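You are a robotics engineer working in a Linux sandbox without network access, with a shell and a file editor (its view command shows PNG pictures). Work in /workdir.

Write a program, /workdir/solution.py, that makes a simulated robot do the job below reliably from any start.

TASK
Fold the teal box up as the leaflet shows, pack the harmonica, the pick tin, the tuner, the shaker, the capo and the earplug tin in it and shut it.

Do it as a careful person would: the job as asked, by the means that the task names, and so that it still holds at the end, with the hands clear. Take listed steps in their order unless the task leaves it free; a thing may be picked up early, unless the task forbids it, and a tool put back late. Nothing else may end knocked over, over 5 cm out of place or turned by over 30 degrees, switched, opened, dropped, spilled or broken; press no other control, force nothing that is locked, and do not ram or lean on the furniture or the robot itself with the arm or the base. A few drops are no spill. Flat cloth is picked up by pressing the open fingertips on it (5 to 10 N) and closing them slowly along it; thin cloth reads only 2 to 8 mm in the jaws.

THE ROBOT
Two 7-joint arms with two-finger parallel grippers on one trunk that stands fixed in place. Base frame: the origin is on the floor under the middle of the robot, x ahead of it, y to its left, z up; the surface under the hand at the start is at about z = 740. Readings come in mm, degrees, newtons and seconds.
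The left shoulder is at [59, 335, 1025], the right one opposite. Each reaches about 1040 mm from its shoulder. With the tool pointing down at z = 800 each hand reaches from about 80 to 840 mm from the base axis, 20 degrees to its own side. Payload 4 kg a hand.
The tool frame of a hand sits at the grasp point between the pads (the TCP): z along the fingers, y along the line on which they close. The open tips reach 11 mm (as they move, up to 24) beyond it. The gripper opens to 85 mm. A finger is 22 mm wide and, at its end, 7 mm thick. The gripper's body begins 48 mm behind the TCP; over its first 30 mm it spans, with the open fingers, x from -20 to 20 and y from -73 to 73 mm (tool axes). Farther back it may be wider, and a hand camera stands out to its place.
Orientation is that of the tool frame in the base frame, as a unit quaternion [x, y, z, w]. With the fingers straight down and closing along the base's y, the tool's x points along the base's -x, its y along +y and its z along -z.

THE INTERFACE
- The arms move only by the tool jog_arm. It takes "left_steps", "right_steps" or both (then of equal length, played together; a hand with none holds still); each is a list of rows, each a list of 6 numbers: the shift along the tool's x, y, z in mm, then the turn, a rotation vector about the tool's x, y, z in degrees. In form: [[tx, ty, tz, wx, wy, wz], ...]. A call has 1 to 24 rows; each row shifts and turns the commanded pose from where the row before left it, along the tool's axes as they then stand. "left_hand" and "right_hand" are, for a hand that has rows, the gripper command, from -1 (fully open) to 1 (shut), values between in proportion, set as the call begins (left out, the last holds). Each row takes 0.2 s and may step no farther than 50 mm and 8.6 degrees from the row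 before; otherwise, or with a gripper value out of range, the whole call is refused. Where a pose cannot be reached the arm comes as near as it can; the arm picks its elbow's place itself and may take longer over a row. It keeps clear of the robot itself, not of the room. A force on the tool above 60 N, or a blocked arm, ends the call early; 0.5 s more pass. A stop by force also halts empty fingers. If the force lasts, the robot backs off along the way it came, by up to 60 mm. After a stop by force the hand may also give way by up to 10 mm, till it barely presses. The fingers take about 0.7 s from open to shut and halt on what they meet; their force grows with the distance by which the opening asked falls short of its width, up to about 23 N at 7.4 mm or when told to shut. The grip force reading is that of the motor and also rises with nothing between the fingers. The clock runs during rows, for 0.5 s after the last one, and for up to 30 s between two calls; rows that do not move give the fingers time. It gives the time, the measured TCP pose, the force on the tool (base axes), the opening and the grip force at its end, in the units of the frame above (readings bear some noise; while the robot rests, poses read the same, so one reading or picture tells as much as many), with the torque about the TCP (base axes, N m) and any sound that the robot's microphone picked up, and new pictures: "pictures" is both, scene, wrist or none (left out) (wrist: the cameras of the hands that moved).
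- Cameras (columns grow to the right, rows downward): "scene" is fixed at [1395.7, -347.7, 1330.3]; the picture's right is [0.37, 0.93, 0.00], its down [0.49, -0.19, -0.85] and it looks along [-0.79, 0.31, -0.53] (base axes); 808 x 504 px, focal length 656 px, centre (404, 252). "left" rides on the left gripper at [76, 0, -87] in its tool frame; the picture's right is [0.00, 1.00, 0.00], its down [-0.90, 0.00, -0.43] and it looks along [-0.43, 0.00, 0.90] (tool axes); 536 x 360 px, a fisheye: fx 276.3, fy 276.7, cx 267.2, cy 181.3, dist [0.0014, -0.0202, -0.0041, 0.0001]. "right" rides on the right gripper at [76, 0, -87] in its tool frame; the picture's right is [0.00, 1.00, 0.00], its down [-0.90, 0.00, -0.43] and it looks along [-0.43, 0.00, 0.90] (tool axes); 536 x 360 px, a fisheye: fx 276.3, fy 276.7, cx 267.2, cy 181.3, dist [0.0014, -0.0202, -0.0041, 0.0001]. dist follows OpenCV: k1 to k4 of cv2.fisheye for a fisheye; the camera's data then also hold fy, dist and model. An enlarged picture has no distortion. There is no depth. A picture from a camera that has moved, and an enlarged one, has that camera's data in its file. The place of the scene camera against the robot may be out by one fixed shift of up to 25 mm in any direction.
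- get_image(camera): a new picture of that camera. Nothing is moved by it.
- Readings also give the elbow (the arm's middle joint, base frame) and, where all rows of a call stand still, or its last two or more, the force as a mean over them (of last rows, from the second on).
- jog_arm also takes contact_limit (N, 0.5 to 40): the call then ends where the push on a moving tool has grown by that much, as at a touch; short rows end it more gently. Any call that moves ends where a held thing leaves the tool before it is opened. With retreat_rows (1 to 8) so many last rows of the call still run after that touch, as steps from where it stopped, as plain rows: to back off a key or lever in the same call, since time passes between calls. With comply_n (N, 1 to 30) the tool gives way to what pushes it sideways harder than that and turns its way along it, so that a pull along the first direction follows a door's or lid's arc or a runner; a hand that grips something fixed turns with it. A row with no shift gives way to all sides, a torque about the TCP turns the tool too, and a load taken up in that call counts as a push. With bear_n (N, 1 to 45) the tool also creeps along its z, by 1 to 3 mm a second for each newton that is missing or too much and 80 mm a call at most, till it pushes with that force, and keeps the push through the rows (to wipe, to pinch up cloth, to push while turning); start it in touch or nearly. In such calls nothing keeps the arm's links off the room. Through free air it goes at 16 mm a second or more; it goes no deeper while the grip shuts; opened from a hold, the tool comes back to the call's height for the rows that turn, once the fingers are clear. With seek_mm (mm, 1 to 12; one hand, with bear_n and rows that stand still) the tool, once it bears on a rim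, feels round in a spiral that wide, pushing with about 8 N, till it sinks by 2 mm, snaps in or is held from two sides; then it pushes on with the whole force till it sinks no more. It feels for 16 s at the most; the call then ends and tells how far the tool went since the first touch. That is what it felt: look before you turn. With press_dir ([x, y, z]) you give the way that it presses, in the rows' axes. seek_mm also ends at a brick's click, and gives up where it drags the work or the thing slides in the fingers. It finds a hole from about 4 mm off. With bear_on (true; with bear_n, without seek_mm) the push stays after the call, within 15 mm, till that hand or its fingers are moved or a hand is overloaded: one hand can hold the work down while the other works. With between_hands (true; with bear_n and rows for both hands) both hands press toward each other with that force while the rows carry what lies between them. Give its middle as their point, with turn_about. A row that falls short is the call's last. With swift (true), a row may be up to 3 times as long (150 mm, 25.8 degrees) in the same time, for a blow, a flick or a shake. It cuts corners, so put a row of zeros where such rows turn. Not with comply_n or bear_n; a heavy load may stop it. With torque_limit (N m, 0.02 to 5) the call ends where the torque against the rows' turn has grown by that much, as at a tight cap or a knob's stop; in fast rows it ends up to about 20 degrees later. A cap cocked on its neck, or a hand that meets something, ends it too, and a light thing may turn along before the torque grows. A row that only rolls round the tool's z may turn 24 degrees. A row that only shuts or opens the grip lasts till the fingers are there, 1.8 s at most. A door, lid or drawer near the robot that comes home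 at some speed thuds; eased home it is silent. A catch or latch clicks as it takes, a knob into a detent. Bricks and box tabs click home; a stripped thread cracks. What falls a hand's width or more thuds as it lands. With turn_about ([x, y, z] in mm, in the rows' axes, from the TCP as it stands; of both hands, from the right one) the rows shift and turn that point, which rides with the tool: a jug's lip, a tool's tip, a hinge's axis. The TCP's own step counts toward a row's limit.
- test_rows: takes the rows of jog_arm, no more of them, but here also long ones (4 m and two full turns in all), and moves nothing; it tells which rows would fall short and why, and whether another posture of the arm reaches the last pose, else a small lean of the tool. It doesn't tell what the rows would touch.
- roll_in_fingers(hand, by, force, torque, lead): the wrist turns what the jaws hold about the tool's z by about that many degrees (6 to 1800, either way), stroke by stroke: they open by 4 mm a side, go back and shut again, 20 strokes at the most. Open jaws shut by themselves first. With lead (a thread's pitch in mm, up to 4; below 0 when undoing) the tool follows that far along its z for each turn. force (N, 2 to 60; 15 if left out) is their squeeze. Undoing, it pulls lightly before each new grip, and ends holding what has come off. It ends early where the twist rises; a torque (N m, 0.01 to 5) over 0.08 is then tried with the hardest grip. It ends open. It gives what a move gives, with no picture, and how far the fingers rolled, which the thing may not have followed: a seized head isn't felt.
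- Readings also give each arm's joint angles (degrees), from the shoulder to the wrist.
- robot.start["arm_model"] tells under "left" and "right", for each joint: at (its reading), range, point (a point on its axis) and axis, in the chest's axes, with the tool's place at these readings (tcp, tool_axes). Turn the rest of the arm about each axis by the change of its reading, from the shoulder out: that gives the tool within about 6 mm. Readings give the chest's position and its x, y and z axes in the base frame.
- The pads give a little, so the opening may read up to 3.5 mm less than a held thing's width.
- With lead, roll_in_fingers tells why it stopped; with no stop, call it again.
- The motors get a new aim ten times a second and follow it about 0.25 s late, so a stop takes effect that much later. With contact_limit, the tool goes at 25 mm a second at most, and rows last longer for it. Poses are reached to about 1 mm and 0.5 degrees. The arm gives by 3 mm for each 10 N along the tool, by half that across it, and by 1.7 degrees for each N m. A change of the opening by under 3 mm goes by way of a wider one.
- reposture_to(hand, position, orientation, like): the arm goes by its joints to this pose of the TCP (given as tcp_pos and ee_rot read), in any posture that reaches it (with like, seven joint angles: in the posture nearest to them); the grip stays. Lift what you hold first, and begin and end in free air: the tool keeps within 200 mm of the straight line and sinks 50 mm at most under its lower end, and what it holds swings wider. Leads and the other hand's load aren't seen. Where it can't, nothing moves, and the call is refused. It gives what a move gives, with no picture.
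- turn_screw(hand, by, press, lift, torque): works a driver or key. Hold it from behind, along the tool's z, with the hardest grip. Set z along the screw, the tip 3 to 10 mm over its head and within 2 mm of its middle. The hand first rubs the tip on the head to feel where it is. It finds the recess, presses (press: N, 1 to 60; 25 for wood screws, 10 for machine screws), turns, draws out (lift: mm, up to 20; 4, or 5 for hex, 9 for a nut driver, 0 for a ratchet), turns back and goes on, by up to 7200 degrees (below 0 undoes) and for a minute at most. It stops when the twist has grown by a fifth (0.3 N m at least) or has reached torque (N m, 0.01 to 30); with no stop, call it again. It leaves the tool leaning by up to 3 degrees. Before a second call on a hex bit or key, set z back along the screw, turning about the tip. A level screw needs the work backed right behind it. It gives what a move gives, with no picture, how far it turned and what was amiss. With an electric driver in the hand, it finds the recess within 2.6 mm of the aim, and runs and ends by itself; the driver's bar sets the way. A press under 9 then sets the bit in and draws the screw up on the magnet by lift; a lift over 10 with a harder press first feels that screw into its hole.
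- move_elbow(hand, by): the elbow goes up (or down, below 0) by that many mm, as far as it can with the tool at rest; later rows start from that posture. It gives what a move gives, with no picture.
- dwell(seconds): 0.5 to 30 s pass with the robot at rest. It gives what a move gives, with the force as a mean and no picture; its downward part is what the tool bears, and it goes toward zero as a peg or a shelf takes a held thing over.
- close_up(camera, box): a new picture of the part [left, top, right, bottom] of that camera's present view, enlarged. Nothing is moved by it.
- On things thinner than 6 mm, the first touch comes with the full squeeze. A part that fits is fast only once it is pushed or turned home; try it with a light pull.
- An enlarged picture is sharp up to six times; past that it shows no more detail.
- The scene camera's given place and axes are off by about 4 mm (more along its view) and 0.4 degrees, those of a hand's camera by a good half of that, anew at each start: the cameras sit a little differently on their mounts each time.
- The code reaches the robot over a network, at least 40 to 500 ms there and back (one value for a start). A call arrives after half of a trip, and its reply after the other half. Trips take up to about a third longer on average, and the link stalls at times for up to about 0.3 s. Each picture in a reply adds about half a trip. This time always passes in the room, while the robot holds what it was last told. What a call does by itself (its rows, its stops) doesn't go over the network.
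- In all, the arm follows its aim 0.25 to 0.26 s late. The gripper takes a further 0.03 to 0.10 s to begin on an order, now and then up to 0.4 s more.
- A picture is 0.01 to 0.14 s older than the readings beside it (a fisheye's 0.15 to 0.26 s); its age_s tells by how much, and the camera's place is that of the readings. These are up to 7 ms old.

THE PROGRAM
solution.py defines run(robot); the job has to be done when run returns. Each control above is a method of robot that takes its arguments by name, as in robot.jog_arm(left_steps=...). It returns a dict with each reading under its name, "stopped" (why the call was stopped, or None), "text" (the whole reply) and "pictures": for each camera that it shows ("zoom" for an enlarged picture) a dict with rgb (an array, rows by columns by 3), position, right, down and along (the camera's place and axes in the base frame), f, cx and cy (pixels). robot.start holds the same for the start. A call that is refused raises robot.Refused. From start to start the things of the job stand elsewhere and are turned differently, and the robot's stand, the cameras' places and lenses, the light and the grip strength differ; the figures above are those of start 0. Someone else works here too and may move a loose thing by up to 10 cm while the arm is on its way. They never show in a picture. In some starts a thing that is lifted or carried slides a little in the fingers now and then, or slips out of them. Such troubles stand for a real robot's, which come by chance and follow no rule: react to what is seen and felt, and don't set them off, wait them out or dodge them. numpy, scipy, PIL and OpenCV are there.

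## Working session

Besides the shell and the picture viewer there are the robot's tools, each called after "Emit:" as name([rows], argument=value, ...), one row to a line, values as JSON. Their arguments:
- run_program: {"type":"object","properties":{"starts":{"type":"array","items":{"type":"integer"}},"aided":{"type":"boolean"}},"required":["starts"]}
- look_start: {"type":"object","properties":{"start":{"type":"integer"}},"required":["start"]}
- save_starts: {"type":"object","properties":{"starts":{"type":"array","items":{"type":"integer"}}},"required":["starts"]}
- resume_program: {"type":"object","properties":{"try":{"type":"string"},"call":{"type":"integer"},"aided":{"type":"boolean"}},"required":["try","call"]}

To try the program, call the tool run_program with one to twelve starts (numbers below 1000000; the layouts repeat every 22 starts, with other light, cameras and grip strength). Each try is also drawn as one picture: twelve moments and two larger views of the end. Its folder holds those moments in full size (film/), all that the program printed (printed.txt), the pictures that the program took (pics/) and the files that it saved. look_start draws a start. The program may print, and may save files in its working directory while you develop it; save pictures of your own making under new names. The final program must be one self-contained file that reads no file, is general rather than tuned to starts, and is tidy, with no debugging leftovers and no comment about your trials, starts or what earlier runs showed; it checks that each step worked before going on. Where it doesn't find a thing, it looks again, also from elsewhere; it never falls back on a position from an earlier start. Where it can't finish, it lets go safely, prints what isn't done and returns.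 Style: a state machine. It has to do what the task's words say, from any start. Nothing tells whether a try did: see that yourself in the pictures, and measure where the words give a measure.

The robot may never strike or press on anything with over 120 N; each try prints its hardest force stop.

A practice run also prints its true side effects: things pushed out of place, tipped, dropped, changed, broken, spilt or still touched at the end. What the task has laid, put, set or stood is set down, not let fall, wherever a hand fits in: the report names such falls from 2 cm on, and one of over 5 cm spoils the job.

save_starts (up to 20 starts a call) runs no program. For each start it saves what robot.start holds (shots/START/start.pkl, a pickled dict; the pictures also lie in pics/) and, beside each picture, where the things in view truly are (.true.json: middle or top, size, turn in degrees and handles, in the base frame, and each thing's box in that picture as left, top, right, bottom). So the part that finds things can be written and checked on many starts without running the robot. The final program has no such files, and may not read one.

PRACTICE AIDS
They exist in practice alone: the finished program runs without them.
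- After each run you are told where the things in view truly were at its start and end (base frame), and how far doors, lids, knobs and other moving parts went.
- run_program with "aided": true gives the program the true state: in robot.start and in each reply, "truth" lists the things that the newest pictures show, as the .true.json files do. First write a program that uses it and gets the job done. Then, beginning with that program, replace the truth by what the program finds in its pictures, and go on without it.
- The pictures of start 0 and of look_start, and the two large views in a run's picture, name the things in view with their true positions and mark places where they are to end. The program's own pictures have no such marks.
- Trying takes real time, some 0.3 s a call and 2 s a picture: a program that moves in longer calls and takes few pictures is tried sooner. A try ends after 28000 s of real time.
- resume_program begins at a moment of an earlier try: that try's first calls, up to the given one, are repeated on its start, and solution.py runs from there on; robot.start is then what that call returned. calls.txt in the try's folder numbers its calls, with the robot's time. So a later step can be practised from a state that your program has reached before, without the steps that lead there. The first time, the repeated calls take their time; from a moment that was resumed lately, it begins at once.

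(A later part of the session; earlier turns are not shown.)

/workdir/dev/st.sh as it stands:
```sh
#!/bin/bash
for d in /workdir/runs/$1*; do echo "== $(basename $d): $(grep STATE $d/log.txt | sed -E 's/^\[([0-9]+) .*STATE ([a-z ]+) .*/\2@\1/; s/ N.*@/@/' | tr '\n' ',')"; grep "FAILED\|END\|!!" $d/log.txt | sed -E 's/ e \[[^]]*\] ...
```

Emit:
run_program(starts=[67,68,69,70,74,76,77,79,82,87], aided=true)

```text
start 67: the program ran to its end; ended at 747 s after 395 calls; force stops 0; side effects: none; picture: runs/038_start67/film.png
truly, at the start (base frame, mm): teal box middle [617.0, -77.0, 741.0], turned 16.0 degrees; harmonica middle [399.0, -117.0, 750.0], turned -92.0 degrees; teal box inside top [616.0, -76.0, 743.0], turned 16.0 degrees; pick tin middle [334.0, 37.0, 748.0], turned -93.0 degrees; tuner middle [303.0, -76.0, 751.0], turned 130.0 degrees; shaker middle [836.0, 160.0, 750.0], turned -3.0 degrees; capo middle [866.0, -57.0, 749.0], turned 6.0 degrees; earplug tin middle [1002.0, -76.0, 749.0], turned -109.0 degrees; teal box left front ear middle [528.0, -204.0, 741.0], turned to -0.0 degrees (shut 90.0, open 0.0); teal box lid flap middle [542.0, 183.0, 741.0], turned to 0.0 degrees (shut 90.0, open 0.0); teal box lid middle [566.0, 101.0, 741.0], turned to -0.0 degrees (shut 90.0, open 0.0); teal box left lid wing middle [459.0, 73.0, 741.0], turned to 0.0 degrees (shut 90.0, open 0.0); teal box left side middle [501.0, -110.0, 741.0], turned to 0.0 degrees (shut 90.0, open 0.0); teal box right lid wing middle [670.0, 134.0, 741.0], turned to 0.0 degrees (shut 90.0, open 0.0); teal box back wall middle [590.0, 14.0, 741.0], turned to -0.0 degrees (shut 90.0, open 0.0); teal box front wall middle [643.0, -169.0, 741.0],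 turned to -0.0 degrees (shut 90.0, open 0.0)
truly, at the end (base frame, mm): teal box middle [552.0, -75.0, 741.0], turned 5.0 degrees; harmonica middle [290.0, 122.0, 750.0], turned -105.0 degrees; teal box inside top [552.0, -73.0, 743.0], turned 5.0 degrees; pick tin middle [334.0, 37.0, 748.0], turned -93.0 degrees; tuner middle [303.0, -76.0, 751.0], turned 130.0 degrees; shaker middle [836.0, 160.0, 750.0], turned -3.0 degrees; capo middle [866.0, -57.0, 749.0], turned 6.0 degrees; earplug tin middle [1002.0, -76.0, 749.0], turned -109.0 degrees; teal box inner wall middle [559.0, -154.0, 792.0], turned to 70.1 degrees (shut 90.0, open 0.0); teal box right back ear middle [618.0, -1.0, 767.0], turned to 90.6 degrees (shut 90.0, open 0.0); teal box left back ear middle [472.0, -13.0, 769.0], turned to 88.9 degrees (shut 90.0, open 0.0); teal box right side middle [650.0, -66.0, 765.0], turned to 85.7 degrees (shut 90.0, open 0.0); teal box left side middle [452.0, -84.0, 765.0], turned to 81.1 degrees (shut 90.0, open 0.0); teal box back wall middle [544.0, 20.0, 742.0], turned to 0.1 degrees (shut 90.0, open 0.0); teal box wall top middle [561.0, -176.0, 782.0], turned to 40.0 degrees (shut 90.0, open 0.0); teal box left front ear middle [487.0, -150.0, 769.0], turned to 88.9 degrees (shut 90.0, open 0.0)
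truly, parts that move: teal box left front ear turns from 90 (shut) to 0 (open) degrees: -0 at the start, -4.9 to 154.7 on the way, 88.9 at the end; teal box lid flap turns from 90 (shut) to 0 (open) degrees: 0 at the start, 0 to 0.1 on the way, 0.1 at the end; teal box lid turns from 90 (shut) to 0 (open) degrees: -0 at the start, -0.6 to -0 on the way, -0.2 at the end; teal box left lid wing turns from 90 (shut) to 0 (open) degrees: 0 at the start, 0 to 0.1 on the way, 0.1 at the end; teal box left side turns from 90 (shut) to 0 (open) degrees: 0 at the start, 0 to 136.9 on the way, 81.1 at the end; teal box right lid wing turns from 90 (shut) to 0 (open) degrees: 0 at the start, 0 to 0.1 on the way, 0.1 at the end; teal box back wall turns from 90 (shut) to 0 (open) degrees: -0 at the start, -0 to 0.6 on the way, 0.1 at the end; teal box front wall turns from 90 (shut) to 0 (open) degrees: -0 at the start, -0.1 to 90.5 on the way, 51.2 at the end
Trying to roll the front wall over the ears: the front wall's tabs are not home.
Trying to roll the front wall over the ears: the front wall's tabs are not home.
Trying to roll the front wall over the ears: the front wall's tabs are not home.
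Trying to roll the front wall over the ears: the front wall's tabs are not home.

start 68: the program ran to its end; ended at 862 s after 543 calls; force stops 0; side effects: none; picture: runs/038_start68/film.png
truly, at the start (base frame, mm): teal box middle [647.0, -47.0, 741.0], turned 13.0 degrees; harmonica middle [370.0, -72.0, 750.0], turned 153.0 degrees; teal box inside top [646.0, -46.0, 743.0], turned 13.0 degrees; pick tin middle [390.0, 33.0, 748.0], turned -89.0 degrees; tuner middle [268.0, -106.0, 751.0], turned 82.0 degrees; shaker middle [958.0, 99.0, 750.0], turned 122.0 degrees; capo middle [852.0, 22.0, 749.0], turned -86.0 degrees; earplug tin middle [877.0, -103.0, 749.0], turned 148.0 degrees; teal box left front ear middle [552.0, -170.0, 741.0], turned to -0.0 degrees (shut 90.0, open 0.0); teal box left side middle [530.0, -75.0, 741.0], turned to 0.0 degrees (shut 90.0, open 0.0); teal box lid flap middle [584.0, 216.0, 741.0], turned to 0.0 degrees (shut 90.0, open 0.0); teal box left lid wing middle [496.0, 110.0, 741.0], turned to 0.0 degrees (shut 90.0, open 0.0); teal box lid middle [604.0, 133.0, 741.0], turned to -0.0 degrees (shut 90.0, open 0.0); teal box front wall middle [669.0, -140.0, 741.0], turned to -0.0 degrees (shut 90.0, open 0.0); teal box wall top middle [675.0, -166.0, 741.0], turned to -0.0 degrees (shut 90.0, open 0.0); teal box inner wall middle [681.0, -192.0, 741.0], turned to 0.0 degrees (shut 90.0, open 0.0)
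truly, at the end (base frame, mm): teal box middle [540.0, -84.0, 741.0], turned 1.0 degrees; teal box wall top middle [542.0, -153.0, 789.0], turned to 88.0 degrees (shut 90.0, open 0.0); teal box front wall middle [542.0, -156.0, 765.0], turned to 89.4 degrees (shut 90.0, open 0.0); teal box lid flap middle [542.0, -144.0, 769.0], turned to 86.9 degrees (shut 90.0, open 0.0); teal box inner wall middle [542.0, -149.0, 766.0], turned to 91.1 degrees (shut 90.0, open 0.0); teal box back wall middle [539.0, -11.0, 765.0], turned to 87.3 degrees (shut 90.0, open 0.0); teal box right front ear middle [610.0, -151.0, 765.0], turned to 89.6 degrees (shut 90.0, open 0.0); teal box right back ear middle [609.0, -14.0, 765.0], turned to 89.4 degrees (shut 90.0, open 0.0); teal box lid middle [540.0, -77.0, 788.0], turned to 92.7 degrees (shut 90.0, open 0.0); teal box right lid wing middle [631.0, -78.0, 771.0], turned to 94.4 degrees (shut 90.0, open 0.0); teal box left side middle [444.0, -86.0, 765.0], turned to 89.2 degrees (shut 90.0, open 0.0); teal box right side middle [637.0, -82.0, 765.0], turned to 89.2 degrees (shut 90.0, open 0.0); leaflet middle [667.0, 391.0, 873.0], turned -2.0 degrees
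truly, parts that move: teal box left front ear turns from 90 (shut) to 0 (open) degrees: -0 at the start, -18.9 to 156.8 on the way, 89.6 at the end; teal box left side turns from 90 (shut) to 0 (open) degrees: 0 at the start, 0 to 142.9 on the way, 89.2 at the end; teal box lid flap turns from 90 (shut) to 0 (open) degrees: 0 at the start, 0 to 104 on the way, 86.9 at the end; teal box left lid wing turns from 90 (shut) to 0 (open) degrees: 0 at the start, 0 to 160.2 on the way, 90.5 at the end; teal box lid turns from 90 (shut) to 0 (open) degrees: -0 at the start, -0.3 to 92.7 on the way, 92.7 at the end; teal box front wall turns from 90 (shut) to 0 (open) degrees: -0 at the start, -0.1 to 90.5 on the way, 89.4 at the end; teal box wall top turns from 90 (shut) to 0 (open) degrees: -0 at the start, -0 to 97.2 on the way, 88 at the end; teal box inner wall turns from 90 (shut) to 0 (open) degrees: 0 at the start, -0.2 to 106.5 on the way, 91.1 at the end
END done

start 69: the program ran to its end; ended at 954 s after 559 calls; force stops 0; side effects: none; picture: runs/038_start69/film.png
truly, at the start (base frame, mm): teal box middle [594.0, -55.0, 741.0], turned -14.0 degrees; harmonica middle [343.0, -80.0, 750.0], turned 135.0 degrees; teal box inside top [595.0, -53.0, 743.0], turned -14.0 degrees; pick tin middle [391.0, 25.0, 748.0], turned -138.0 degrees; tuner middle [378.0, 120.0, 751.0], turned 79.0 degrees; shaker middle [864.0, 106.0, 750.0], turned 10.0 degrees; capo middle [838.0, 27.0, 749.0], turned -81.0 degrees; earplug tin middle [806.0, -180.0, 749.0], turned -169.0 degrees; leaflet middle [576.0, 389.0, 873.0], turned -1.0 degrees; teal box left lid wing middle [532.0, 154.0, 741.0], turned to 0.0 degrees (shut 90.0, open 0.0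); teal box lid flap middle [658.0, 208.0, 741.0], turned to 0.0 degrees (shut 90.0, open 0.0); teal box lid middle [638.0, 125.0, 741.0], turned to -0.0 degrees (shut 90.0, open 0.0); teal box inner wall middle [559.0, -199.0, 741.0], turned to -0.0 degrees (shut 90.0, open 0.0); teal box left back ear middle [500.0, 65.0, 741.0], turned to 0.0 degrees (shut 90.0, open 0.0); teal box wall top middle [566.0, -174.0, 741.0], turned to -0.0 degrees (shut 90.0, open 0.0); teal box left front ear middle [455.0, -121.0, 741.0], turned to -0.0 degrees (shut 90.0, open 0.0)
truly, at the end (base frame, mm): teal box middle [534.0, -83.0, 741.0], turned -2.0 degrees; teal box wall top middle [532.0, -151.0, 789.0], turned to 87.5 degrees (shut 90.0, open 0.0); teal box front wall middle [532.0, -155.0, 765.0], turned to 89.4 degrees (shut 90.0, open 0.0); teal box back wall middle [537.0, -10.0, 765.0], turned to 87.4 degrees (shut 90.0, open 0.0); teal box inner wall middle [532.0, -147.0, 766.0], turned to 91.7 degrees (shut 90.0, open 0.0); teal box lid flap middle [532.0, -143.0, 769.0], turned to 86.7 degrees (shut 90.0, open 0.0); teal box right front ear middle [600.0, -153.0, 765.0], turned to 89.6 degrees (shut 90.0, open 0.0); teal box lid middle [535.0, -76.0, 788.0], turned to 92.9 degrees (shut 90.0, open 0.0); teal box right lid wing middle [623.0, -81.0, 771.0], turned to 101.7 degrees (shut 90.0, open 0.0); teal box right side middle [631.0, -86.0, 765.0], turned to 89.2 degrees (shut 90.0, open 0.0); teal box left side middle [438.0, -80.0, 765.0], turned to 89.2 degrees (shut 90.0, open 0.0); leaflet middle [576.0, 389.0, 873.0], turned -1.0 degrees
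truly, parts that move: teal box left lid wing turns from 90 (shut) to 0 (open) degrees: 0 at the start, 0 to 160.8 on the way, 90.3 at the end; teal box lid flap turns from 90 (shut) to 0 (open) degrees: 0 at the start, 0 to 102.8 on the way, 86.7 at the end; teal box lid turns from 90 (shut) to 0 (open) degrees: -0 at the start, -0.6 to 92.9 on the way, 92.9 at the end; teal box inner wall turns from 90 (shut) to 0 (open) degrees: -0 at the start, -0.3 to 108.9 on the way, 91.7 at the end; teal box left back ear turns from 90 (shut) to 0 (open) degrees: 0 at the start, -21.1 to 153.7 on the way, 89.4 at the end; teal box wall top turns from 90 (shut) to 0 (open) degrees: -0 at the start, -0 to 96.7 on the way, 87.5 at the end; teal box left front ear turns from 90 (shut) to 0 (open) degrees: -0 at the start, -21.2 to 157.2 on the way, 90 at the end; teal box back wall turns from 90 (shut) to 0 (open) degrees: -0 at the start, -0.2 to 90.3 on the way, 87.4 at the end
Trying to fold the lid's wings and flap: the far wing springs back to 62 degrees.
END done

start 70: the program ran to its end; ended at 1074 s after 641 calls; force stops 0; side effects: none; picture: runs/038_start70/film.png
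truly, at the start (base frame, mm): teal box middle [624.0, -16.0, 741.0], turned 9.0 degrees; harmonica middle [390.0, -45.0, 750.0], turned 124.0 degrees; teal box inside top [624.0, -15.0, 743.0], turned 9.0 degrees; pick tin middle [298.0, 71.0, 748.0], turned 47.0 degrees; tuner middle [393.0, 64.0, 751.0], turned -60.0 degrees; shaker middle [828.0, -151.0, 750.0], turned 106.0 degrees; capo middle [948.0, -166.0, 749.0], turned -74.0 degrees; earplug tin middle [880.0, -59.0, 749.0], turned 30.0 degrees; teal box left front ear middle [521.0, -131.0, 741.0], turned to -0.0 degrees (shut 90.0, open 0.0); teal box left lid wing middle [486.0, 152.0, 741.0], turned to 0.0 degrees (shut 90.0, open 0.0); teal box inner wall middle [647.0, -163.0, 741.0], turned to 0.0 degrees (shut 90.0, open 0.0); teal box wall top middle [643.0, -137.0, 741.0], turned to -0.0 degrees (shut 90.0, open 0.0); teal box left back ear middle [491.0, 58.0, 741.0], turned to 0.0 degrees (shut 90.0, open 0.0); teal box front wall middle [639.0, -110.0, 741.0], turned to -0.0 degrees (shut 90.0, open 0.0); teal box left side middle [505.0, -35.0, 741.0], turned to 0.0 degrees (shut 90.0, open 0.0); teal box lid middle [595.0, 167.0, 741.0], turned to -0.0 degrees (shut 90.0, open 0.0)
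truly, at the end (base frame, mm): teal box middle [540.0, -90.0, 741.0], turned -1.0 degrees; teal box inside top [540.0, -88.0, 743.0], turned -1.0 degrees; pick tin middle [597.0, -112.0, 751.0], turned 89.0 degrees; teal box lid middle [540.0, -83.0, 789.0], turned to 92.1 degrees (shut 90.0, open 0.0); teal box back wall middle [541.0, -17.0, 765.0], turned to 87.3 degrees (shut 90.0, open 0.0); teal box wall top middle [540.0, -159.0, 789.0], turned to 86.0 degrees (shut 90.0, open 0.0); teal box right lid wing middle [631.0, -87.0, 772.0], turned to 94.9 degrees (shut 90.0, open 0.0); teal box lid flap middle [540.0, -150.0, 771.0], turned to 87.4 degrees (shut 90.0, open 0.0); teal box left side middle [443.0, -89.0, 765.0], turned to 89.1 degrees (shut 90.0, open 0.0); teal box right side middle [637.0, -91.0, 765.0], turned to 89.1 degrees (shut 90.0, open 0.0); teal box inner wall middle [540.0, -155.0, 766.0], turned to 93.1 degrees (shut 90.0, open 0.0); teal box front wall middle [540.0, -162.0, 765.0], turned to 89.4 degrees (shut 90.0, open 0.0)
truly, parts that move: teal box left front ear turns from 90 (shut) to 0 (open) degrees: -0 at the start, -15.7 to 155.6 on the way, 89.6 at the end; teal box left lid wing turns from 90 (shut) to 0 (open) degrees: 0 at the start, 0 to 159.3 on the way, 89.7 at the end; teal box inner wall turns from 90 (shut) to 0 (open) degrees: 0 at the start, -0.5 to 108.7 on the way, 93.1 at the end; teal box wall top turns from 90 (shut) to 0 (open) degrees: -0 at the start, -0.1 to 90.2 on the way, 86 at the end; teal box left back ear turns from 90 (shut) to 0 (open) degrees: 0 at the start, -15.7 to 155.3 on the way, 89.4 at the end; teal box front wall turns from 90 (shut) to 0 (open) degrees: -0 at the start, -0.1 to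 90.5 on the way, 89.4 at the end; teal box left side turns from 90 (shut) to 0 (open) degrees: 0 at the start, 0 to 141.7 on the way, 89.1 at the end; teal box lid turns from 90 (shut) to 0 (open) degrees: -0 at the start, -0.7 to 92.2 on the way, 92.1 at the end
Trying to shut the lid: the lid does not stay shut.
Trying to shut the lid: the lid did not come over the box.
Trying to shut the lid: the lid did not come over the box.
Trying to shut the lid: the lid did not come over the box.

start 74: the program ran to its end; ended at 866 s after 550 calls; force stops 0; side effects: none; picture: runs/038_start74/film.png
truly, at the start (base frame, mm): teal box middle [574.0, -91.0, 741.0], turned -18.0 degrees; harmonica middle [367.0, -168.0, 750.0], turned -131.0 degrees; teal box inside top [575.0, -89.0, 743.0], turned -18.0 degrees; pick tin middle [331.0, 21.0, 748.0], turned 178.0 degrees; tuner middle [339.0, -59.0, 751.0], turned -21.0 degrees; shaker middle [904.0, -4.0, 750.0], turned -134.0 degrees; capo middle [854.0, -122.0, 749.0], turned 100.0 degrees; earplug tin middle [878.0, 97.0, 749.0], turned 167.0 degrees; teal box inner wall middle [529.0, -232.0, 741.0], turned to -0.0 degrees (shut 90.0, open 0.0); teal box wall top middle [537.0, -207.0, 741.0], turned to -0.0 degrees (shut 90.0, open 0.0); teal box left back ear middle [488.0, 36.0, 741.0], turned to 0.0 degrees (shut 90.0, open 0.0); teal box left lid wing middle [526.0, 122.0, 741.0], turned to 0.0 degrees (shut 90.0, open 0.0); teal box front wall middle [545.0, -182.0, 741.0], turned to -0.0 degrees (shut 90.0, open 0.0); teal box left front ear middle [430.0, -147.0, 741.0], turned to -0.0 degrees (shut 90.0, open 0.0); teal box left side middle [459.0, -54.0, 741.0], turned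 to 0.0 degrees (shut 90.0, open 0.0); teal box right front ear middle [659.0, -220.0, 741.0], turned to -0.0 degrees (shut 90.0, open 0.0)
truly, at the end (base frame, mm): teal box middle [534.0, -87.0, 741.0], turned -3.0 degrees; pick tin middle [597.0, -113.0, 751.0], turned -94.0 degrees; teal box wall top middle [531.0, -156.0, 789.0], turned to 85.8 degrees (shut 90.0, open 0.0); teal box front wall middle [531.0, -159.0, 765.0], turned to 89.4 degrees (shut 90.0, open 0.0); teal box lid flap middle [531.0, -148.0, 770.0], turned to 87.2 degrees (shut 90.0, open 0.0); teal box inner wall middle [531.0, -152.0, 766.0], turned to 93.3 degrees (shut 90.0, open 0.0); teal box back wall middle [538.0, -15.0, 765.0], turned to 87.3 degrees (shut 90.0, open 0.0); teal box right front ear middle [598.0, -159.0, 765.0], turned to 89.6 degrees (shut 90.0, open 0.0); teal box lid middle [535.0, -80.0, 789.0], turned to 92.3 degrees (shut 90.0, open 0.0); teal box right lid wing middle [625.0, -88.0, 771.0], turned to 95.4 degrees (shut 90.0, open 0.0); teal box left side middle [438.0, -82.0, 765.0], turned to 89.1 degrees (shut 90.0, open 0.0); teal box right side middle [631.0, -92.0, 765.0], turned to 89.1 degrees (shut 90.0, open 0.0); leaflet middle [581.0, 374.0, 873.0], turned -3.0 degrees
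truly, parts that move: teal box inner wall turns from 90 (shut) to 0 (open) degrees: -0 at the start, -0 to 108.8 on the way, 93.3 at the end; teal box wall top turns from 90 (shut) to 0 (open) degrees: -0 at the start, -0 to 90.2 on the way, 85.8 at the end; teal box left back ear turns from 90 (shut) to 0 (open) degrees: 0 at the start, -12.1 to 153.9 on the way, 89.4 at the end; teal box left lid wing turns from 90 (shut) to 0 (open) degrees: 0 at the start, 0 to 160.4 on the way, 90.4 at the end; teal box front wall turns from 90 (shut) to 0 (open) degrees: -0 at the start, -0.2 to 90.6 on the way, 89.4 at the end; teal box left front ear turns from 90 (shut) to 0 (open) degrees: -0 at the start, -12.1 to 154.3 on the way, 89.6 at the end; teal box left side turns from 90 (shut) to 0 (open) degrees: 0 at the start, 0 to 140.3 on the way, 89.1 at the end; teal box right front ear turns from 90 (shut) to 0 (open) degrees: -0 at the start, -21 to 155.5 on the way, 89.6 at the end
END done

start 76: the program ran to its end; ended at 1078 s after 654 calls; force stops 0; side effects: none; picture: runs/038_start76/film.png
truly, at the start (base frame, mm): teal box middle [634.0, -27.0, 741.0], turned -1.0 degrees; harmonica middle [404.0, 104.0, 750.0], turned -72.0 degrees; teal box inside top [634.0, -25.0, 743.0], turned -1.0 degrees; pick tin middle [376.0, -171.0, 748.0], turned 158.0 degrees; tuner middle [420.0, -96.0, 751.0], turned -96.0 degrees; shaker middle [838.0, -102.0, 750.0], turned 127.0 degrees; capo middle [933.0, 16.0, 749.0], turned -45.0 degrees; earplug tin middle [774.0, -201.0, 749.0], turned -9.0 degrees; teal box left lid wing middle [527.0, 163.0, 741.0], turned to 0.0 degrees (shut 90.0, open 0.0); leaflet middle [650.0, 387.0, 873.0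], turned -1.0 degrees; teal box left back ear middle [515.0, 70.0, 741.0], turned to 0.0 degrees (shut 90.0, open 0.0); teal box lid flap middle [638.0, 244.0, 741.0], turned to 0.0 degrees (shut 90.0, open 0.0); teal box lid middle [637.0, 158.0, 741.0], turned to -0.0 degrees (shut 90.0, open 0.0); teal box inner wall middle [631.0, -176.0, 741.0], turned to 0.0 degrees (shut 90.0, open 0.0); teal box back wall middle [635.0, 68.0, 741.0], turned to -0.0 degrees (shut 90.0, open 0.0); teal box left front ear middle [512.0, -122.0, 741.0], turned to -0.0 degrees (shut 90.0, open 0.0)
truly, at the end (base frame, mm): teal box middle [535.0, -83.0, 741.0], turned -2.0 degrees; teal box wall top middle [532.0, -151.0, 789.0], turned to 86.7 degrees (shut 90.0, open 0.0); teal box front wall middle [532.0, -155.0, 765.0], turned to 89.4 degrees (shut 90.0, open 0.0); teal box inner wall middle [532.0, -147.0, 766.0], turned to 92.4 degrees (shut 90.0, open 0.0); teal box lid flap middle [533.0, -143.0, 769.0], turned to 86.8 degrees (shut 90.0, open 0.0); teal box back wall middle [537.0, -10.0, 765.0], turned to 87.4 degrees (shut 90.0, open 0.0); teal box right front ear middle [600.0, -153.0, 765.0], turned to 89.6 degrees (shut 90.0, open 0.0); teal box lid middle [535.0, -76.0, 788.0], turned to 92.8 degrees (shut 90.0, open 0.0); teal box left lid wing middle [443.0, -75.0, 771.0], turned to 90.6 degrees (shut 90.0, open 0.0); teal box left side middle [438.0, -79.0, 765.0], turned to 89.2 degrees (shut 90.0, open 0.0); teal box right lid wing middle [623.0, -82.0, 771.0], turned to 101.7 degrees (shut 90.0, open 0.0); teal box right side middle [631.0, -86.0, 765.0], turned to 89.2 degrees (shut 90.0, open 0.0); leaflet middle [650.0, 387.0, 873.0], turned -1.0 degrees
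truly, parts that move: teal box left lid wing turns from 90 (shut) to 0 (open) degrees: 0 at the start, 0 to 161.2 on the way, 90.6 at the end; teal box left back ear turns from 90 (shut) to 0 (open) degrees: 0 at the start, -22 to 154.8 on the way, 89.4 at the end; teal box lid flap turns from 90 (shut) to 0 (open) degrees: 0 at the start, 0 to 109.2 on the way, 86.8 at the end; teal box lid turns from 90 (shut) to 0 (open) degrees: -0 at the start, -0.5 to 92.8 on the way, 92.8 at the end; teal box inner wall turns from 90 (shut) to 0 (open) degrees: 0 at the start, -0.1 to 108.9 on the way, 92.4 at the end; teal box back wall turns from 90 (shut) to 0 (open) degrees: -0 at the start, -0.2 to 90.5 on the way, 87.4 at the end; teal box left front ear turns from 90 (shut) to 0 (open) degrees: -0 at the start, -22.1 to 154.3 on the way, 89.6 at the end; teal box left side turns from 90 (shut) to 0 (open) degrees: 0 at the start, 0 to 144.1 on the way, 89.2 at the end
Trying to fold the ears in: the far front ear springs back to 63 degrees.
Trying to roll the front wall over the ears: the inner wall did not come up.
Trying to roll the front wall over the ears: the front wall jams as it is rolled over.
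END done

start 77: the program ran to its end; ended at 932 s after 554 calls; force stops 0; side effects: none; picture: runs/038_start77/film.png
truly, at the start (base frame, mm): teal box middle [632.0, 52.0, 741.0], turned 3.0 degrees; harmonica middle [325.0, 12.0, 750.0], turned -35.0 degrees; teal box inside top [632.0, 54.0, 743.0], turned 3.0 degrees; pick tin middle [320.0, 129.0, 748.0], turned 162.0 degrees; tuner middle [428.0, 175.0, 751.0], turned -66.0 degrees; shaker middle [989.0, 7.0, 750.0], turned -178.0 degrees; capo middle [815.0, 147.0, 749.0], turned -59.0 degrees; earplug tin middle [905.0, -47.0, 749.0], turned -176.0 degrees; leaflet middle [592.0, 480.0, 873.0], turned 5.0 degrees; teal box lid flap middle [617.0, 322.0, 741.0], turned to 0.0 degrees (shut 90.0, open 0.0); teal box left lid wing middle [512.0, 234.0, 741.0], turned to 0.0 degrees (shut 90.0, open 0.0); teal box lid middle [621.0, 237.0, 741.0], turned to -0.0 degrees (shut 90.0, open 0.0); teal box left back ear middle [507.0, 140.0, 741.0], turned to 0.0 degrees (shut 90.0, open 0.0); teal box right lid wing middle [731.0, 246.0, 741.0], turned to 0.0 degrees (shut 90.0, open 0.0); teal box back wall middle [626.0, 147.0, 741.0], turned to -0.0 degrees (shut 90.0, open 0.0); teal box left front ear middle [517.0, -52.0, 741.0], turned to -0.0 degrees (shut 90.0, open 0.0)
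truly, at the end (base frame, mm): teal box middle [508.0, 5.0, 741.0], turned -1.0 degrees; teal box wall top middle [506.0, -64.0, 789.0], turned to 85.6 degrees (shut 90.0, open 0.0); teal box front wall middle [506.0, -67.0, 765.0], turned to 89.4 degrees (shut 90.0, open 0.0); teal box inner wall middle [506.0, -60.0, 766.0], turned to 93.5 degrees (shut 90.0, open 0.0); teal box lid flap middle [506.0, -55.0, 768.0], turned to 86.6 degrees (shut 90.0, open 0.0); teal box back wall middle [510.0, 78.0, 765.0], turned to 87.3 degrees (shut 90.0, open 0.0); teal box right front ear middle [574.0, -65.0, 765.0], turned to 89.6 degrees (shut 90.0, open 0.0); teal box right back ear middle [580.0, 72.0, 765.0], turned to 89.4 degrees (shut 90.0, open 0.0); teal box lid middle [508.0, 12.0, 788.0], turned to 93.0 degrees (shut 90.0, open 0.0); teal box right lid wing middle [598.0, 7.0, 770.0], turned to 95.3 degrees (shut 90.0, open 0.0); teal box left side middle [411.0, 7.0, 765.0], turned to 89.2 degrees (shut 90.0, open 0.0); teal box right side middle [605.0, 3.0, 765.0], turned to 89.2 degrees (shut 90.0, open 0.0); leaflet middle [592.0, 480.0, 873.0], turned 5.0 degrees
truly, parts that move: teal box lid flap turns from 90 (shut) to 0 (open) degrees: 0 at the start, 0 to 101.3 on the way, 86.6 at the end; teal box left lid wing turns from 90 (shut) to 0 (open) degrees: 0 at the start, 0 to 160.5 on the way, 91.3 at the end; teal box lid turns from 90 (shut) to 0 (open) degrees: -0 at the start, -0.5 to 93 on the way, 93 at the end; teal box left back ear turns from 90 (shut) to 0 (open) degrees: 0 at the start, -21.3 to 155.5 on the way, 89.5 at the end; teal box right lid wing turns from 90 (shut) to 0 (open) degrees: 0 at the start, 0 to 172 on the way, 95.3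 at the end; teal box back wall turns from 90 (shut) to 0 (open) degrees: -0 at the start, -0.2 to 90.5 on the way, 87.3 at the end; teal box left front ear turns from 90 (shut) to 0 (open) degrees: -0 at the start, -21.4 to 158.3 on the way, 89.6 at the end; teal box right back ear turns from 90 (shut) to 0 (open) degrees: 0 at the start, -22.4 to 154.9 on the way, 89.4 at the end
END done

start 79: the program ran to its end; ended at 718 s after 393 calls; force stops 0; side effects: none; picture: runs/038_start79/film.png
truly, at the start (base frame, mm): teal box middle [622.0, 21.0, 741.0], turned 4.0 degrees; harmonica middle [346.0, 84.0, 750.0], turned 119.0 degrees; teal box inside top [622.0, 23.0, 743.0], turned 4.0 degrees; pick tin middle [312.0, -47.0, 748.0], turned -67.0 degrees; tuner middle [318.0, 294.0, 751.0], turned -128.0 degrees; shaker middle [839.0, -38.0, 750.0], turned -62.0 degrees; capo middle [749.0, 335.0, 749.0], turned 26.0 degrees; earplug tin middle [941.0, 105.0, 749.0], turned -74.0 degrees; teal box left lid wing middle [498.0, 201.0, 741.0], turned to 0.0 degrees (shut 90.0, open 0.0); teal box lid middle [608.0, 206.0, 741.0], turned to -0.0 degrees (shut 90.0, open 0.0); teal box lid flap middle [602.0, 291.0, 741.0], turned to 0.0 degrees (shut 90.0, open 0.0); teal box left back ear middle [495.0, 107.0, 741.0], turned to 0.0 degrees (shut 90.0, open 0.0); teal box left front ear middle [509.0, -85.0, 741.0], turned to -0.0 degrees (shut 90.0, open 0.0); teal box inner wall middle [633.0, -127.0, 741.0], turned to -0.0 degrees (shut 90.0, open 0.0); teal box back wall middle [615.0, 116.0, 741.0], turned to -0.0 degrees (shut 90.0, open 0.0); teal box wall top middle [631.0, -101.0, 741.0], turned to -0.0 degrees (shut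 90.0, open 0.0)
truly, at the end (base frame, mm): teal box middle [511.0, 13.0, 741.0], turned 2.0 degrees; harmonica middle [296.0, 88.0, 750.0], turned 90.0 degrees; teal box inside top [511.0, 14.0, 743.0], turned 2.0 degrees; pick tin middle [295.0, -49.0, 748.0], turned -75.0 degrees; tuner middle [318.0, 294.0, 751.0], turned -128.0 degrees; shaker middle [839.0, -38.0, 750.0], turned -62.0 degrees; capo middle [749.0, 335.0, 749.0], turned 26.0 degrees; earplug tin middle [941.0, 105.0, 749.0], turned -74.0 degrees; teal box inner wall middle [514.0, -69.0, 794.0], turned to 71.1 degrees (shut 90.0, open 0.0); teal box right back ear middle [580.0, 84.0, 767.0], turned to 89.9 degrees (shut 90.0, open 0.0); teal box left back ear middle [436.0, 79.0, 767.0], turned to 88.4 degrees (shut 90.0, open 0.0); teal box right side middle [609.0, 16.0, 765.0], turned to 85.2 degrees (shut 90.0, open 0.0); teal box left side middle [412.0, 9.0, 765.0], turned to 84.7 degrees (shut 90.0, open 0.0); teal box wall top middle [515.0, -90.0, 781.0], turned to 34.5 degrees (shut 90.0, open 0.0); teal box back wall middle [507.0, 108.0, 742.0], turned to 0.1 degrees (shut 90.0, open 0.0); teal box right front ear middle [583.0, -53.0, 767.0], turned to 90.6 degrees (shut 90.0, open 0.0)
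truly, parts that move: teal box left lid wing turns from 90 (shut) to 0 (open) degrees: 0 at the start, 0 to 0.2 on the way, 0.2 at the end; teal box lid turns from 90 (shut) to 0 (open) degrees: -0 at the start, -0.5 to -0 on the way, -0 at the end; teal box lid flap turns from 90 (shut) to 0 (open) degrees: 0 at the start, 0 to 0.2 on the way, 0.2 at the end; teal box left back ear turns from 90 (shut) to 0 (open) degrees: 0 at the start, -19.1 to 154.4 on the way, 88.4 at the end; teal box left front ear turns from 90 (shut) to 0 (open) degrees: -0 at the start, -19.1 to 158.3 on the way, 91 at the end; teal box inner wall turns from 90 (shut) to 0 (open) degrees: -0 at the start, -0.3 to 120.2 on the way, 71.1 at the end; teal box back wall turns from 90 (shut) to 0 (open) degrees: -0 at the start, -0 to 0.5 on the way, 0.1 at the end; teal box wall top turns from 90 (shut) to 0 (open) degrees: -0 at the start, -0 to 67.5 on the way, 34.5 at the end
Trying to roll the front wall over the ears: the front wall's tabs are not home.
Trying to roll the front wall over the ears: the front wall's tabs are not home.
Trying to roll the front wall over the ears: the front wall's tabs are not home.
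Trying to roll the front wall over the ears: the front wall's tabs are not home.

start 82: the program ran to its end; ended at 873 s after 553 calls; force stops 0; side effects: none; picture: runs/038_start82/film.png
truly, at the start (base frame, mm): teal box middle [643.0, -226.0, 741.0], turned -10.0 degrees; harmonica middle [444.0, -102.0, 750.0], turned -113.0 degrees; teal box inside top [643.0, -224.0, 743.0], turned -10.0 degrees; pick tin middle [488.0, 27.0, 748.0], turned -172.0 degrees; tuner middle [372.0, 3.0, 751.0], turned -56.0 degrees; shaker middle [839.0, -528.0, 750.0], turned -47.0 degrees; capo middle [929.0, -343.0, 749.0], turned 60.0 degrees; earplug tin middle [883.0, -156.0, 749.0], turned 106.0 degrees; teal box left lid wing middle [567.0, -22.0, 741.0], turned to 0.0 degrees (shut 90.0, open 0.0); teal box left back ear middle [541.0, -112.0, 741.0], turned to 0.0 degrees (shut 90.0, open 0.0); teal box left front ear middle [508.0, -302.0, 741.0], turned to -0.0 degrees (shut 90.0, open 0.0); teal box lid flap middle [689.0, 41.0, 741.0], turned to 0.0 degrees (shut 90.0, open 0.0); teal box lid middle [675.0, -43.0, 741.0], turned to -0.0 degrees (shut 90.0, open 0.0); teal box inner wall middle [618.0, -372.0, 741.0], turned to 0.0 degrees (shut 90.0, open 0.0); teal box left side middle [525.0, -206.0, 741.0], turned to 0.0 degrees (shut 90.0, open 0.0); teal box wall top middle [622.0, -346.0, 741.0], turned to -0.0 degrees (shut 90.0, open 0.0)
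truly, at the end (base frame, mm): teal box middle [536.0, -150.0, 741.0], turned -1.0 degrees; teal box wall top middle [535.0, -218.0, 789.0], turned to 86.2 degrees (shut 90.0, open 0.0); teal box front wall middle [534.0, -221.0, 765.0], turned to 89.4 degrees (shut 90.0, open 0.0); teal box inner wall middle [535.0, -214.0, 766.0], turned to 92.9 degrees (shut 90.0, open 0.0); teal box back wall middle [538.0, -77.0, 765.0], turned to 87.4 degrees (shut 90.0, open 0.0); teal box lid flap middle [535.0, -210.0, 768.0], turned to 86.5 degrees (shut 90.0, open 0.0); teal box right back ear middle [608.0, -83.0, 765.0], turned to 89.5 degrees (shut 90.0, open 0.0); teal box lid middle [536.0, -142.0, 788.0], turned to 93.1 degrees (shut 90.0, open 0.0); teal box right lid wing middle [627.0, -148.0, 770.0], turned to 95.4 degrees (shut 90.0, open 0.0); teal box right side middle [633.0, -152.0, 765.0], turned to 89.3 degrees (shut 90.0, open 0.0); teal box left side middle [440.0, -147.0, 765.0], turned to 89.3 degrees (shut 90.0, open 0.0); leaflet middle [932.0, 116.0, 873.0], turned -46.0 degrees
truly, parts that move: teal box left lid wing turns from 90 (shut) to 0 (open) degrees: 0 at the start, 0 to 160.2 on the way, 90.9 at the end; teal box left back ear turns from 90 (shut) to 0 (open) degrees: 0 at the start, -16.1 to 156 on the way, 89.5 at the end; teal box left front ear turns from 90 (shut) to 0 (open) degrees: -0 at the start, -16.1 to 157.3 on the way, 89.6 at the end; teal box lid flap turns from 90 (shut) to 0 (open) degrees: 0 at the start, 0 to 98.4 on the way, 86.5 at the end; teal box lid turns from 90 (shut) to 0 (open) degrees: -0 at the start, -0.6 to 93.1 on the way, 93.1 at the end; teal box inner wall turns from 90 (shut) to 0 (open) degrees: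 0 at the start, 0 to 108.9 on the way, 92.9 at the end; teal box left side turns from 90 (shut) to 0 (open) degrees: 0 at the start, 0 to 141.8 on the way, 89.3 at the end; teal box wall top turns from 90 (shut) to 0 (open) degrees: -0 at the start, -0 to 93.2 on the way, 86.2 at the end
END done

start 87: the program ran to its end; ended at 843 s after 519 calls; force stops 0; side effects: none; picture: runs/038_start87/film.png
truly, at the start (base frame, mm): teal box middle [596.0, -74.0, 741.0], turned -2.0 degrees; harmonica middle [404.0, -174.0, 750.0], turned -13.0 degrees; teal box inside top [597.0, -72.0, 743.0], turned -2.0 degrees; pick tin middle [406.0, -12.0, 748.0], turned 119.0 degrees; tuner middle [304.0, -135.0, 751.0], turned -66.0 degrees; shaker middle [856.0, -95.0, 750.0], turned -12.0 degrees; capo middle [809.0, 38.0, 749.0], turned 106.0 degrees; earplug tin middle [892.0, 62.0, 749.0], turned 32.0 degrees; teal box left lid wing middle [494.0, 118.0, 741.0], turned to 0.0 degrees (shut 90.0, open 0.0); teal box left front ear middle [473.0, -167.0, 741.0], turned to -0.0 degrees (shut 90.0, open 0.0); teal box left back ear middle [480.0, 25.0, 741.0], turned to 0.0 degrees (shut 90.0, open 0.0); teal box inner wall middle [590.0, -223.0, 741.0], turned to -0.0 degrees (shut 90.0, open 0.0); leaflet middle [570.0, 391.0, 873.0], turned -2.0 degrees; teal box wall top middle [592.0, -196.0, 741.0], turned to -0.0 degrees (shut 90.0, open 0.0); teal box lid middle [604.0, 111.0, 741.0], turned to -0.0 degrees (shut 90.0, open 0.0); teal box lid flap middle [607.0, 196.0, 741.0], turned to 0.0 degrees (shut 90.0, open 0.0)
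truly, at the end (base frame, mm): teal box middle [536.0, -91.0, 741.0], turned -1.0 degrees; teal box wall top middle [536.0, -159.0, 789.0], turned to 86.3 degrees (shut 90.0, open 0.0); teal box front wall middle [535.0, -162.0, 765.0], turned to 89.4 degrees (shut 90.0, open 0.0); teal box inner wall middle [536.0, -155.0, 766.0], turned to 92.8 degrees (shut 90.0, open 0.0); teal box lid flap middle [536.0, -151.0, 767.0], turned to 86.2 degrees (shut 90.0, open 0.0); teal box back wall middle [537.0, -18.0, 765.0], turned to 87.4 degrees (shut 90.0, open 0.0); teal box right back ear middle [607.0, -23.0, 765.0], turned to 89.5 degrees (shut 90.0, open 0.0); teal box lid middle [536.0, -84.0, 788.0], turned to 93.4 degrees (shut 90.0, open 0.0); teal box right lid wing middle [627.0, -87.0, 770.0], turned to 94.5 degrees (shut 90.0, open 0.0); teal box left side middle [439.0, -90.0, 765.0], turned to 89.3 degrees (shut 90.0, open 0.0); teal box right side middle [633.0, -92.0, 765.0], turned to 89.3 degrees (shut 90.0, open 0.0); leaflet middle [570.0, 391.0, 873.0], turned -2.0 degrees
truly, parts that move: teal box left lid wing turns from 90 (shut) to 0 (open) degrees: 0 at the start, 0 to 160.4 on the way, 90.9 at the end; teal box left front ear turns from 90 (shut) to 0 (open) degrees: -0 at the start, -14 to 157.3 on the way, 89.6 at the end; teal box left back ear turns from 90 (shut) to 0 (open) degrees: 0 at the start, -14 to 157.7 on the way, 89.5 at the end; teal box inner wall turns from 90 (shut) to 0 (open) degrees: -0 at the start, -0.1 to 108.6 on the way, 92.8 at the end; teal box wall top turns from 90 (shut) to 0 (open) degrees: -0 at the start, -0 to 90.8 on the way, 86.3 at the end; teal box lid turns from 90 (shut) to 0 (open) degrees: -0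 at the start, -0.6 to 93.4 on the way, 93.4 at the end; teal box lid flap turns from 90 (shut) to 0 (open) degrees: 0 at the start, 0 to 114.3 on the way, 86.2 at the end; teal box back wall turns from 90 (shut) to 0 (open) degrees: -0 at the start, -0.2 to 90.4 on the way, 87.4 at the end
END done
```

```bash
cd /workdir; for s in 67 79; do echo == $s; grep "front_wall\|FAILED" runs/038_start$s/log.txt | grep -v lift_edge | sed -E 's/ e \[[^]]*\]//g; s/ +/ /g; s/front_wall\///; s/; the commanded.*//' | awk '/FAILED/{print;exit} {print}' | tail -21 | cut -c1-190; done
```

```text
== 67
[224 407s] . roll_over/approach/travel R tip [ 0.7 -129.9 98.7] F [-0.9 -0.5 0.6] g 46 
[225 409s] . roll_over/settle R tip [ 1.7 -135.3 52.1] F [-0.4 -0.1 -0.8] g 46 
[226 410s] . roll_over/settle R tip [ -0.3 -134.2 48.2] F [0.5 0.7 0.2] g 46 
[227 413s] . roll_over R tip [ 0.7 -59.7 52. ] F [-0.6 -3.8 2.3] g 46 
[228 414s] . roll_over R tip [ 1. -57.4 42.4] F [ 0.8 -0.1 2.2] g 43 
[229 416s] . roll_over R tip [ 0.7 -58.3 36.8] F [-0.1 0. 2.7] g 42 !! stopped in row 4 (right hand): the held thing left the tool
[230 417s] . roll_over R tip [ 1. -57.6 35.6] F [0. 0. 3.6] g 40 
[231 418s] . roll_over R tip [ 0.5 -57.8 30.4] F [ 0.4 -0.1 3.5] g 36 
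[232 420s] . roll_over R tip [ 1. -58.2 21.9] F [0. 1.1 3.5] g 34 
[233 422s] . roll_over R tip [ 0.5 -57.3 3.6] F [-0. -0.5 1.7] g 35 
[234 424s] . roll_over R tip [ 0.5 -61.6 3.1] F [ 0.6 3.1 -2.2] g 25 
[235 427s] . roll_over/trace R tip [ 0.4 -68.9 3.6] F [-1.4 -3.5 0.9] g 9 
[236 428s] . roll_over/grip R tip [ 1.1 -65.4 4.6] F [-0.3 3. 0.2] g 30 
[237 430s] . roll_over/shift R tip [ 1.3 -65.9 75.4] F [ 0. -0.6 0.6] g 30 
[238 434s] . approach/travel R tip [ -0.5 -66.1 60.5] F [0.6 1.1 1.4] g 0 
[239 435s] . settle R tip [ -0.3 -66.3 60.6] F [ 0.5 -0.2 -0.4] g 0 
[240 436s] . settle R tip [ 0.2 -67.4 61.7] F [-0.9 -0.1 1.6] g 0 
[241 439s] . press R tip [ 0.3 -65.1 50.1] F [-7.6 0.9 26.6] g 0 
[242 440s] . shift R tip [ -3. -66.1 96.4] F [-0.1 0. 0.3] g 0 
[245 440s] LOOK look/track v69 ['fw'] True q 0.55 0.3s fw=53(46) wt=95(42) iw=95(61) ns=81 nfe=90(96) nbe=90 fs=86 ffe=89(93) fbe=91 x=550 y=-74 yaw=5
[245 440s] FAILED front wall the front wall's tabs are not home
== 79
[228 405s] . roll_over/settle R tip [ 0.2 -134.9 50.5] F [-0. -0.1 0.1] g 46 
[229 408s] . roll_over R tip [ 0.2 -60. 51.4] F [-0. -3.7 2.5] g 47 
[230 410s] . roll_over R tip [ -0.1 -58.1 42.8] F [ 0.2 -1.7 1.8] g 43 
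[231 411s] . roll_over R tip [ 0.5 -59.2 36.4] F [-0.2 -0.8 3.2] g 39 
[232 413s] . roll_over R tip [ 0.6 -59.6 31.6] F [ 0.3 -0.2 3.3] g 37 
[233 414s] . roll_over R tip [ 1.3 -57. 23.3] F [0.1 1.9 3.8] g 35 
[234 416s] . roll_over R tip [ 2.1 -56.8 23. ] F [-0.2 1.3 2.7] g 37 !! stopped in row 3 (right hand): the held thing left the tool
[235 417s] . roll_over R tip [ 0.8 -56.7 17. ] F [-1.8 1.8 -0.3] g 35 !! stopped in row 2 (right hand): the held thing left the tool
[236 418s] . roll_over R tip [ 2. -57.3 18.6] F [-0.2 -1.1 2.1] g 35 !! stopped in row 1 (right hand): the held thing left the tool
[237 419s] . roll_over R tip [ -0.6 -57.5 3.3] F [ 0.5 -0.1 3. ] g 35 
[238 420s] . roll_over R tip [ -0.5 -61.6 2.8] F [ 0.3 -0.6 -0.2] g 24 
[239 424s] . roll_over/trace R tip [ -0.7 -68.9 3.7] F [-1.4 -5.7 1.3] g 10 
[240 426s] . roll_over/grip R tip [ -1.6 -68.3 4.5] F [-0.5 2.8 1.8] g 31 
[241 428s] . roll_over/shift R tip [ 0.4 -65.4 72.5] F [ 0.2 0.2 -0.2] g 30 
[242 431s] . approach/travel R tip [ -1.8 -66.2 63.6] F [-0.2 -0.2 -0.2] g 0 
[243 432s] . settle R tip [ -1.5 -66. 64. ] F [0. 0.1 0.2] g 0 
[244 434s] . settle R tip [ -0.4 -66.9 61.7] F [-0.7 -1.4 0.5] g 0 
[245 436s] . press R tip [ 0.6 -64.6 50. ] F [-6.9 -1.8 23.8] g 0 
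[246 437s] . shift R tip [ -0.1 -64.5 94.5] F [ 0.6 -0.4 0.7] g 0 
[249 437s] LOOK look/track v67 ['fw'] True q 0.60 0.3s fw=46 wt=97(34) iw=97(66) ns=85 nfe=90(97) nbe=91(88) fs=86 ffe=94(97) fbe=90 x=509 y=13 yaw=2
[249 437s] FAILED front wall the front wall's tabs are not home
```

```bash
cd /workdir; for s in 67 68 69 70 74 76 77 79 82 87; do echo == $s; grep "roll_over/trace\|front_wall/press\|front_wall/look\|front_wall/hold/look" runs/038_start$s/log.txt | sed -E 's/ e \[[^]]*\]//g; s/ +/ /g; s/front_wall\///; s/; the commanded.*//; s/ R tip//; s/LOOK .*s (fw|ns|wt|iw)=/\1=/; s/ nbe=[0-9()]*//; s/ fbe=[0-9()]*//; s/ [0-9]+s\]/]/' | awk '/trace/{print p} /trace|press/{print} {p=$0}' | head -9| cut -c1-150; done
```

```text
== 67
[223] fw=39(37) wt=39(35) iw=25(32) ns=81 nfe=89 fs=84 ffe=93(89) x=550 y=-73 yaw=6
[235] . roll_over/trace [ 0.4 -68.9 3.6] F [-1.4 -3.5 0.9] g 9 
[241] . press [ 0.3 -65.1 50.1] F [-7.6 0.9 26.6] g 0 
[268] fw=54(46) wt=55(42) iw=39(61) bw=3(0) ns=80 nfe=89 fs=87 ffe=88 x=550 y=-74 yaw=5
[282] . roll_over/trace [ -0.1 -68.5 3.2] F [ 1.5 -2.4 -2.6] g 9 
[289] . press [ 1.2 -64.5 49.6] F [-6.8 0.3 24.2] g 0 
[317] fw=56(51) wt=60(41) iw=43(69) ns=81 nfe=58(89) fs=87 ffe=91(89) x=551 y=-76 yaw=5
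[331] . roll_over/trace [ -1.2 -67.3 3.1] F [-3.2 -2.3 0.4] g 9 
[337] . press [ 0.9 -65.4 49.7] F [-6.6 0.8 24.9] g 0 
== 68
[240] fw=43 wt=41(46) iw=27(20) ns=84 nfe=90 fs=86 ffe=89 x=539 y=-73 yaw=3
[250] . roll_over/trace [ 0.8 -67.5 4.2] F [ 2.1 -4.4 0.4] g 12 
[257] . press [ -0.2 -66.2 49.4] F [-8.3 -1. 24.7] g 0 !! heard: click, click
== 69
[239] fw=39 wt=37 iw=27(23) ns=84 nfe=90 fs=81 ffe=89 x=534 y=-70
[249] . roll_over/trace [ -0.7 -69.5 4.1] F [ 2.5 -5.7 0.6] g 9 
[256] . press [ 1.3 -65.7 49.5] F [-7.2 -2. 25.7] g 0 !! heard: click, click
== 70
[227] fw=38 wt=40(43) iw=28(24) ns=83 nfe=89 fs=85 ffe=89 x=540 y=-73 yaw=2
[237] . roll_over/trace [ -0. -69.1 3.5] F [ 0.5 -4.7 1.3] g 9 
[244] . press [ -0.4 -65.5 49.5] F [-7.9 -1.8 23.7] g 0 !! heard: click, click
== 74
[249] fw=38 wt=38 iw=25 ns=83 nfe=88 fs=85 ffe=90 x=534 y=-71
[260] . roll_over/trace [ 1. -68.7 3.1] F [ 0.6 -4.7 4. ] g 9 
[266] . press [ -0.6 -66.6 49.6] F [-7.4 -1.5 25.5] g 0 !! heard: click, click
== 76
[333] fw=52(55) wt=42(38) iw=30(23) f=9 ns=76 nfe=86(88) fs=77 ffe=97 x=535 y=-65
[349] . roll_over/trace [ 1. -67. 5.5] F [ 1.3 -2.2 1.7] g 9 
[356] . press [ -0.1 -65.1 49.6] F [-7.1 -1.9 26.1] g 0 !! heard: click, click
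== 77
[242] fw=39 wt=41 iw=28 ns=84 nfe=90 fs=81 ffe=90 x=510 y=18
[253] . roll_over/trace [ 2.2 -68.7 5.3] F [-1.1 -7.4 3.1] g 9 
[260] . press [ 0.5 -65.3 49.7] F [-7.2 -1.5 24.7] g 0 !! heard: click, click
== 79
[225] fw=42 wt=37(32) iw=25(32) ns=83 nfe=92 fs=81 ffe=92 x=509 y=14 yaw=2
[239] . roll_over/trace [ -0.7 -68.9 3.7] F [-1.4 -5.7 1.3] g 10 
[245] . press [ 0.6 -64.6 50. ] F [-6.9 -1.8 23.8] g 0 
[272] fw=45 wt=54(34) iw=42(66) ns=84 nfe=91 fs=87(85) ffe=94(91) x=510 y=13 yaw=2
[284] . roll_over/trace [ 0. -68.6 3.6] F [-0.7 -3.4 -1.5] g 9 
[291] . press [ -0.8 -64.9 49.8] F [-6.8 -1.5 24.6] g 0 
[318] fw=51(49) wt=56(34) iw=41(70) ns=84 nfe=89(91) fs=87(85) ffe=94(91) x=510 y=13 yaw=2
[330] . roll_over/trace [ 0.3 -68.4 3.9] F [-1. -3.7 -0.3] g 9 
[336] . press [ 0.7 -65.6 49.8] F [-6.9 -0.7 25.5] g 0 
== 82
[243] fw=40 wt=41 iw=27(25) ns=83 nfe=90 fs=86 ffe=93(90) x=536 y=-142
[254] . roll_over/trace [ 0.8 -68.8 4.9] F [ 1.5 -5.2 -0.8] g 10 
[260] . press [ -0.9 -66. 49.5] F [-7.2 -0.2 24.8] g 0 !! heard: click, click
== 87
[223] fw=42 wt=39(42) iw=25 ns=83 nfe=91 fs=81 ffe=92(89) x=537 y=-72
[235] . roll_over/trace [ -0.2 -69.5 4.3] F [-1.5 -4.6 -1.3] g 9 
[241] . press [ -0.1 -65.5 49.7] F [-9. -0.1 25.4] g 0 !! heard: click, click
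```

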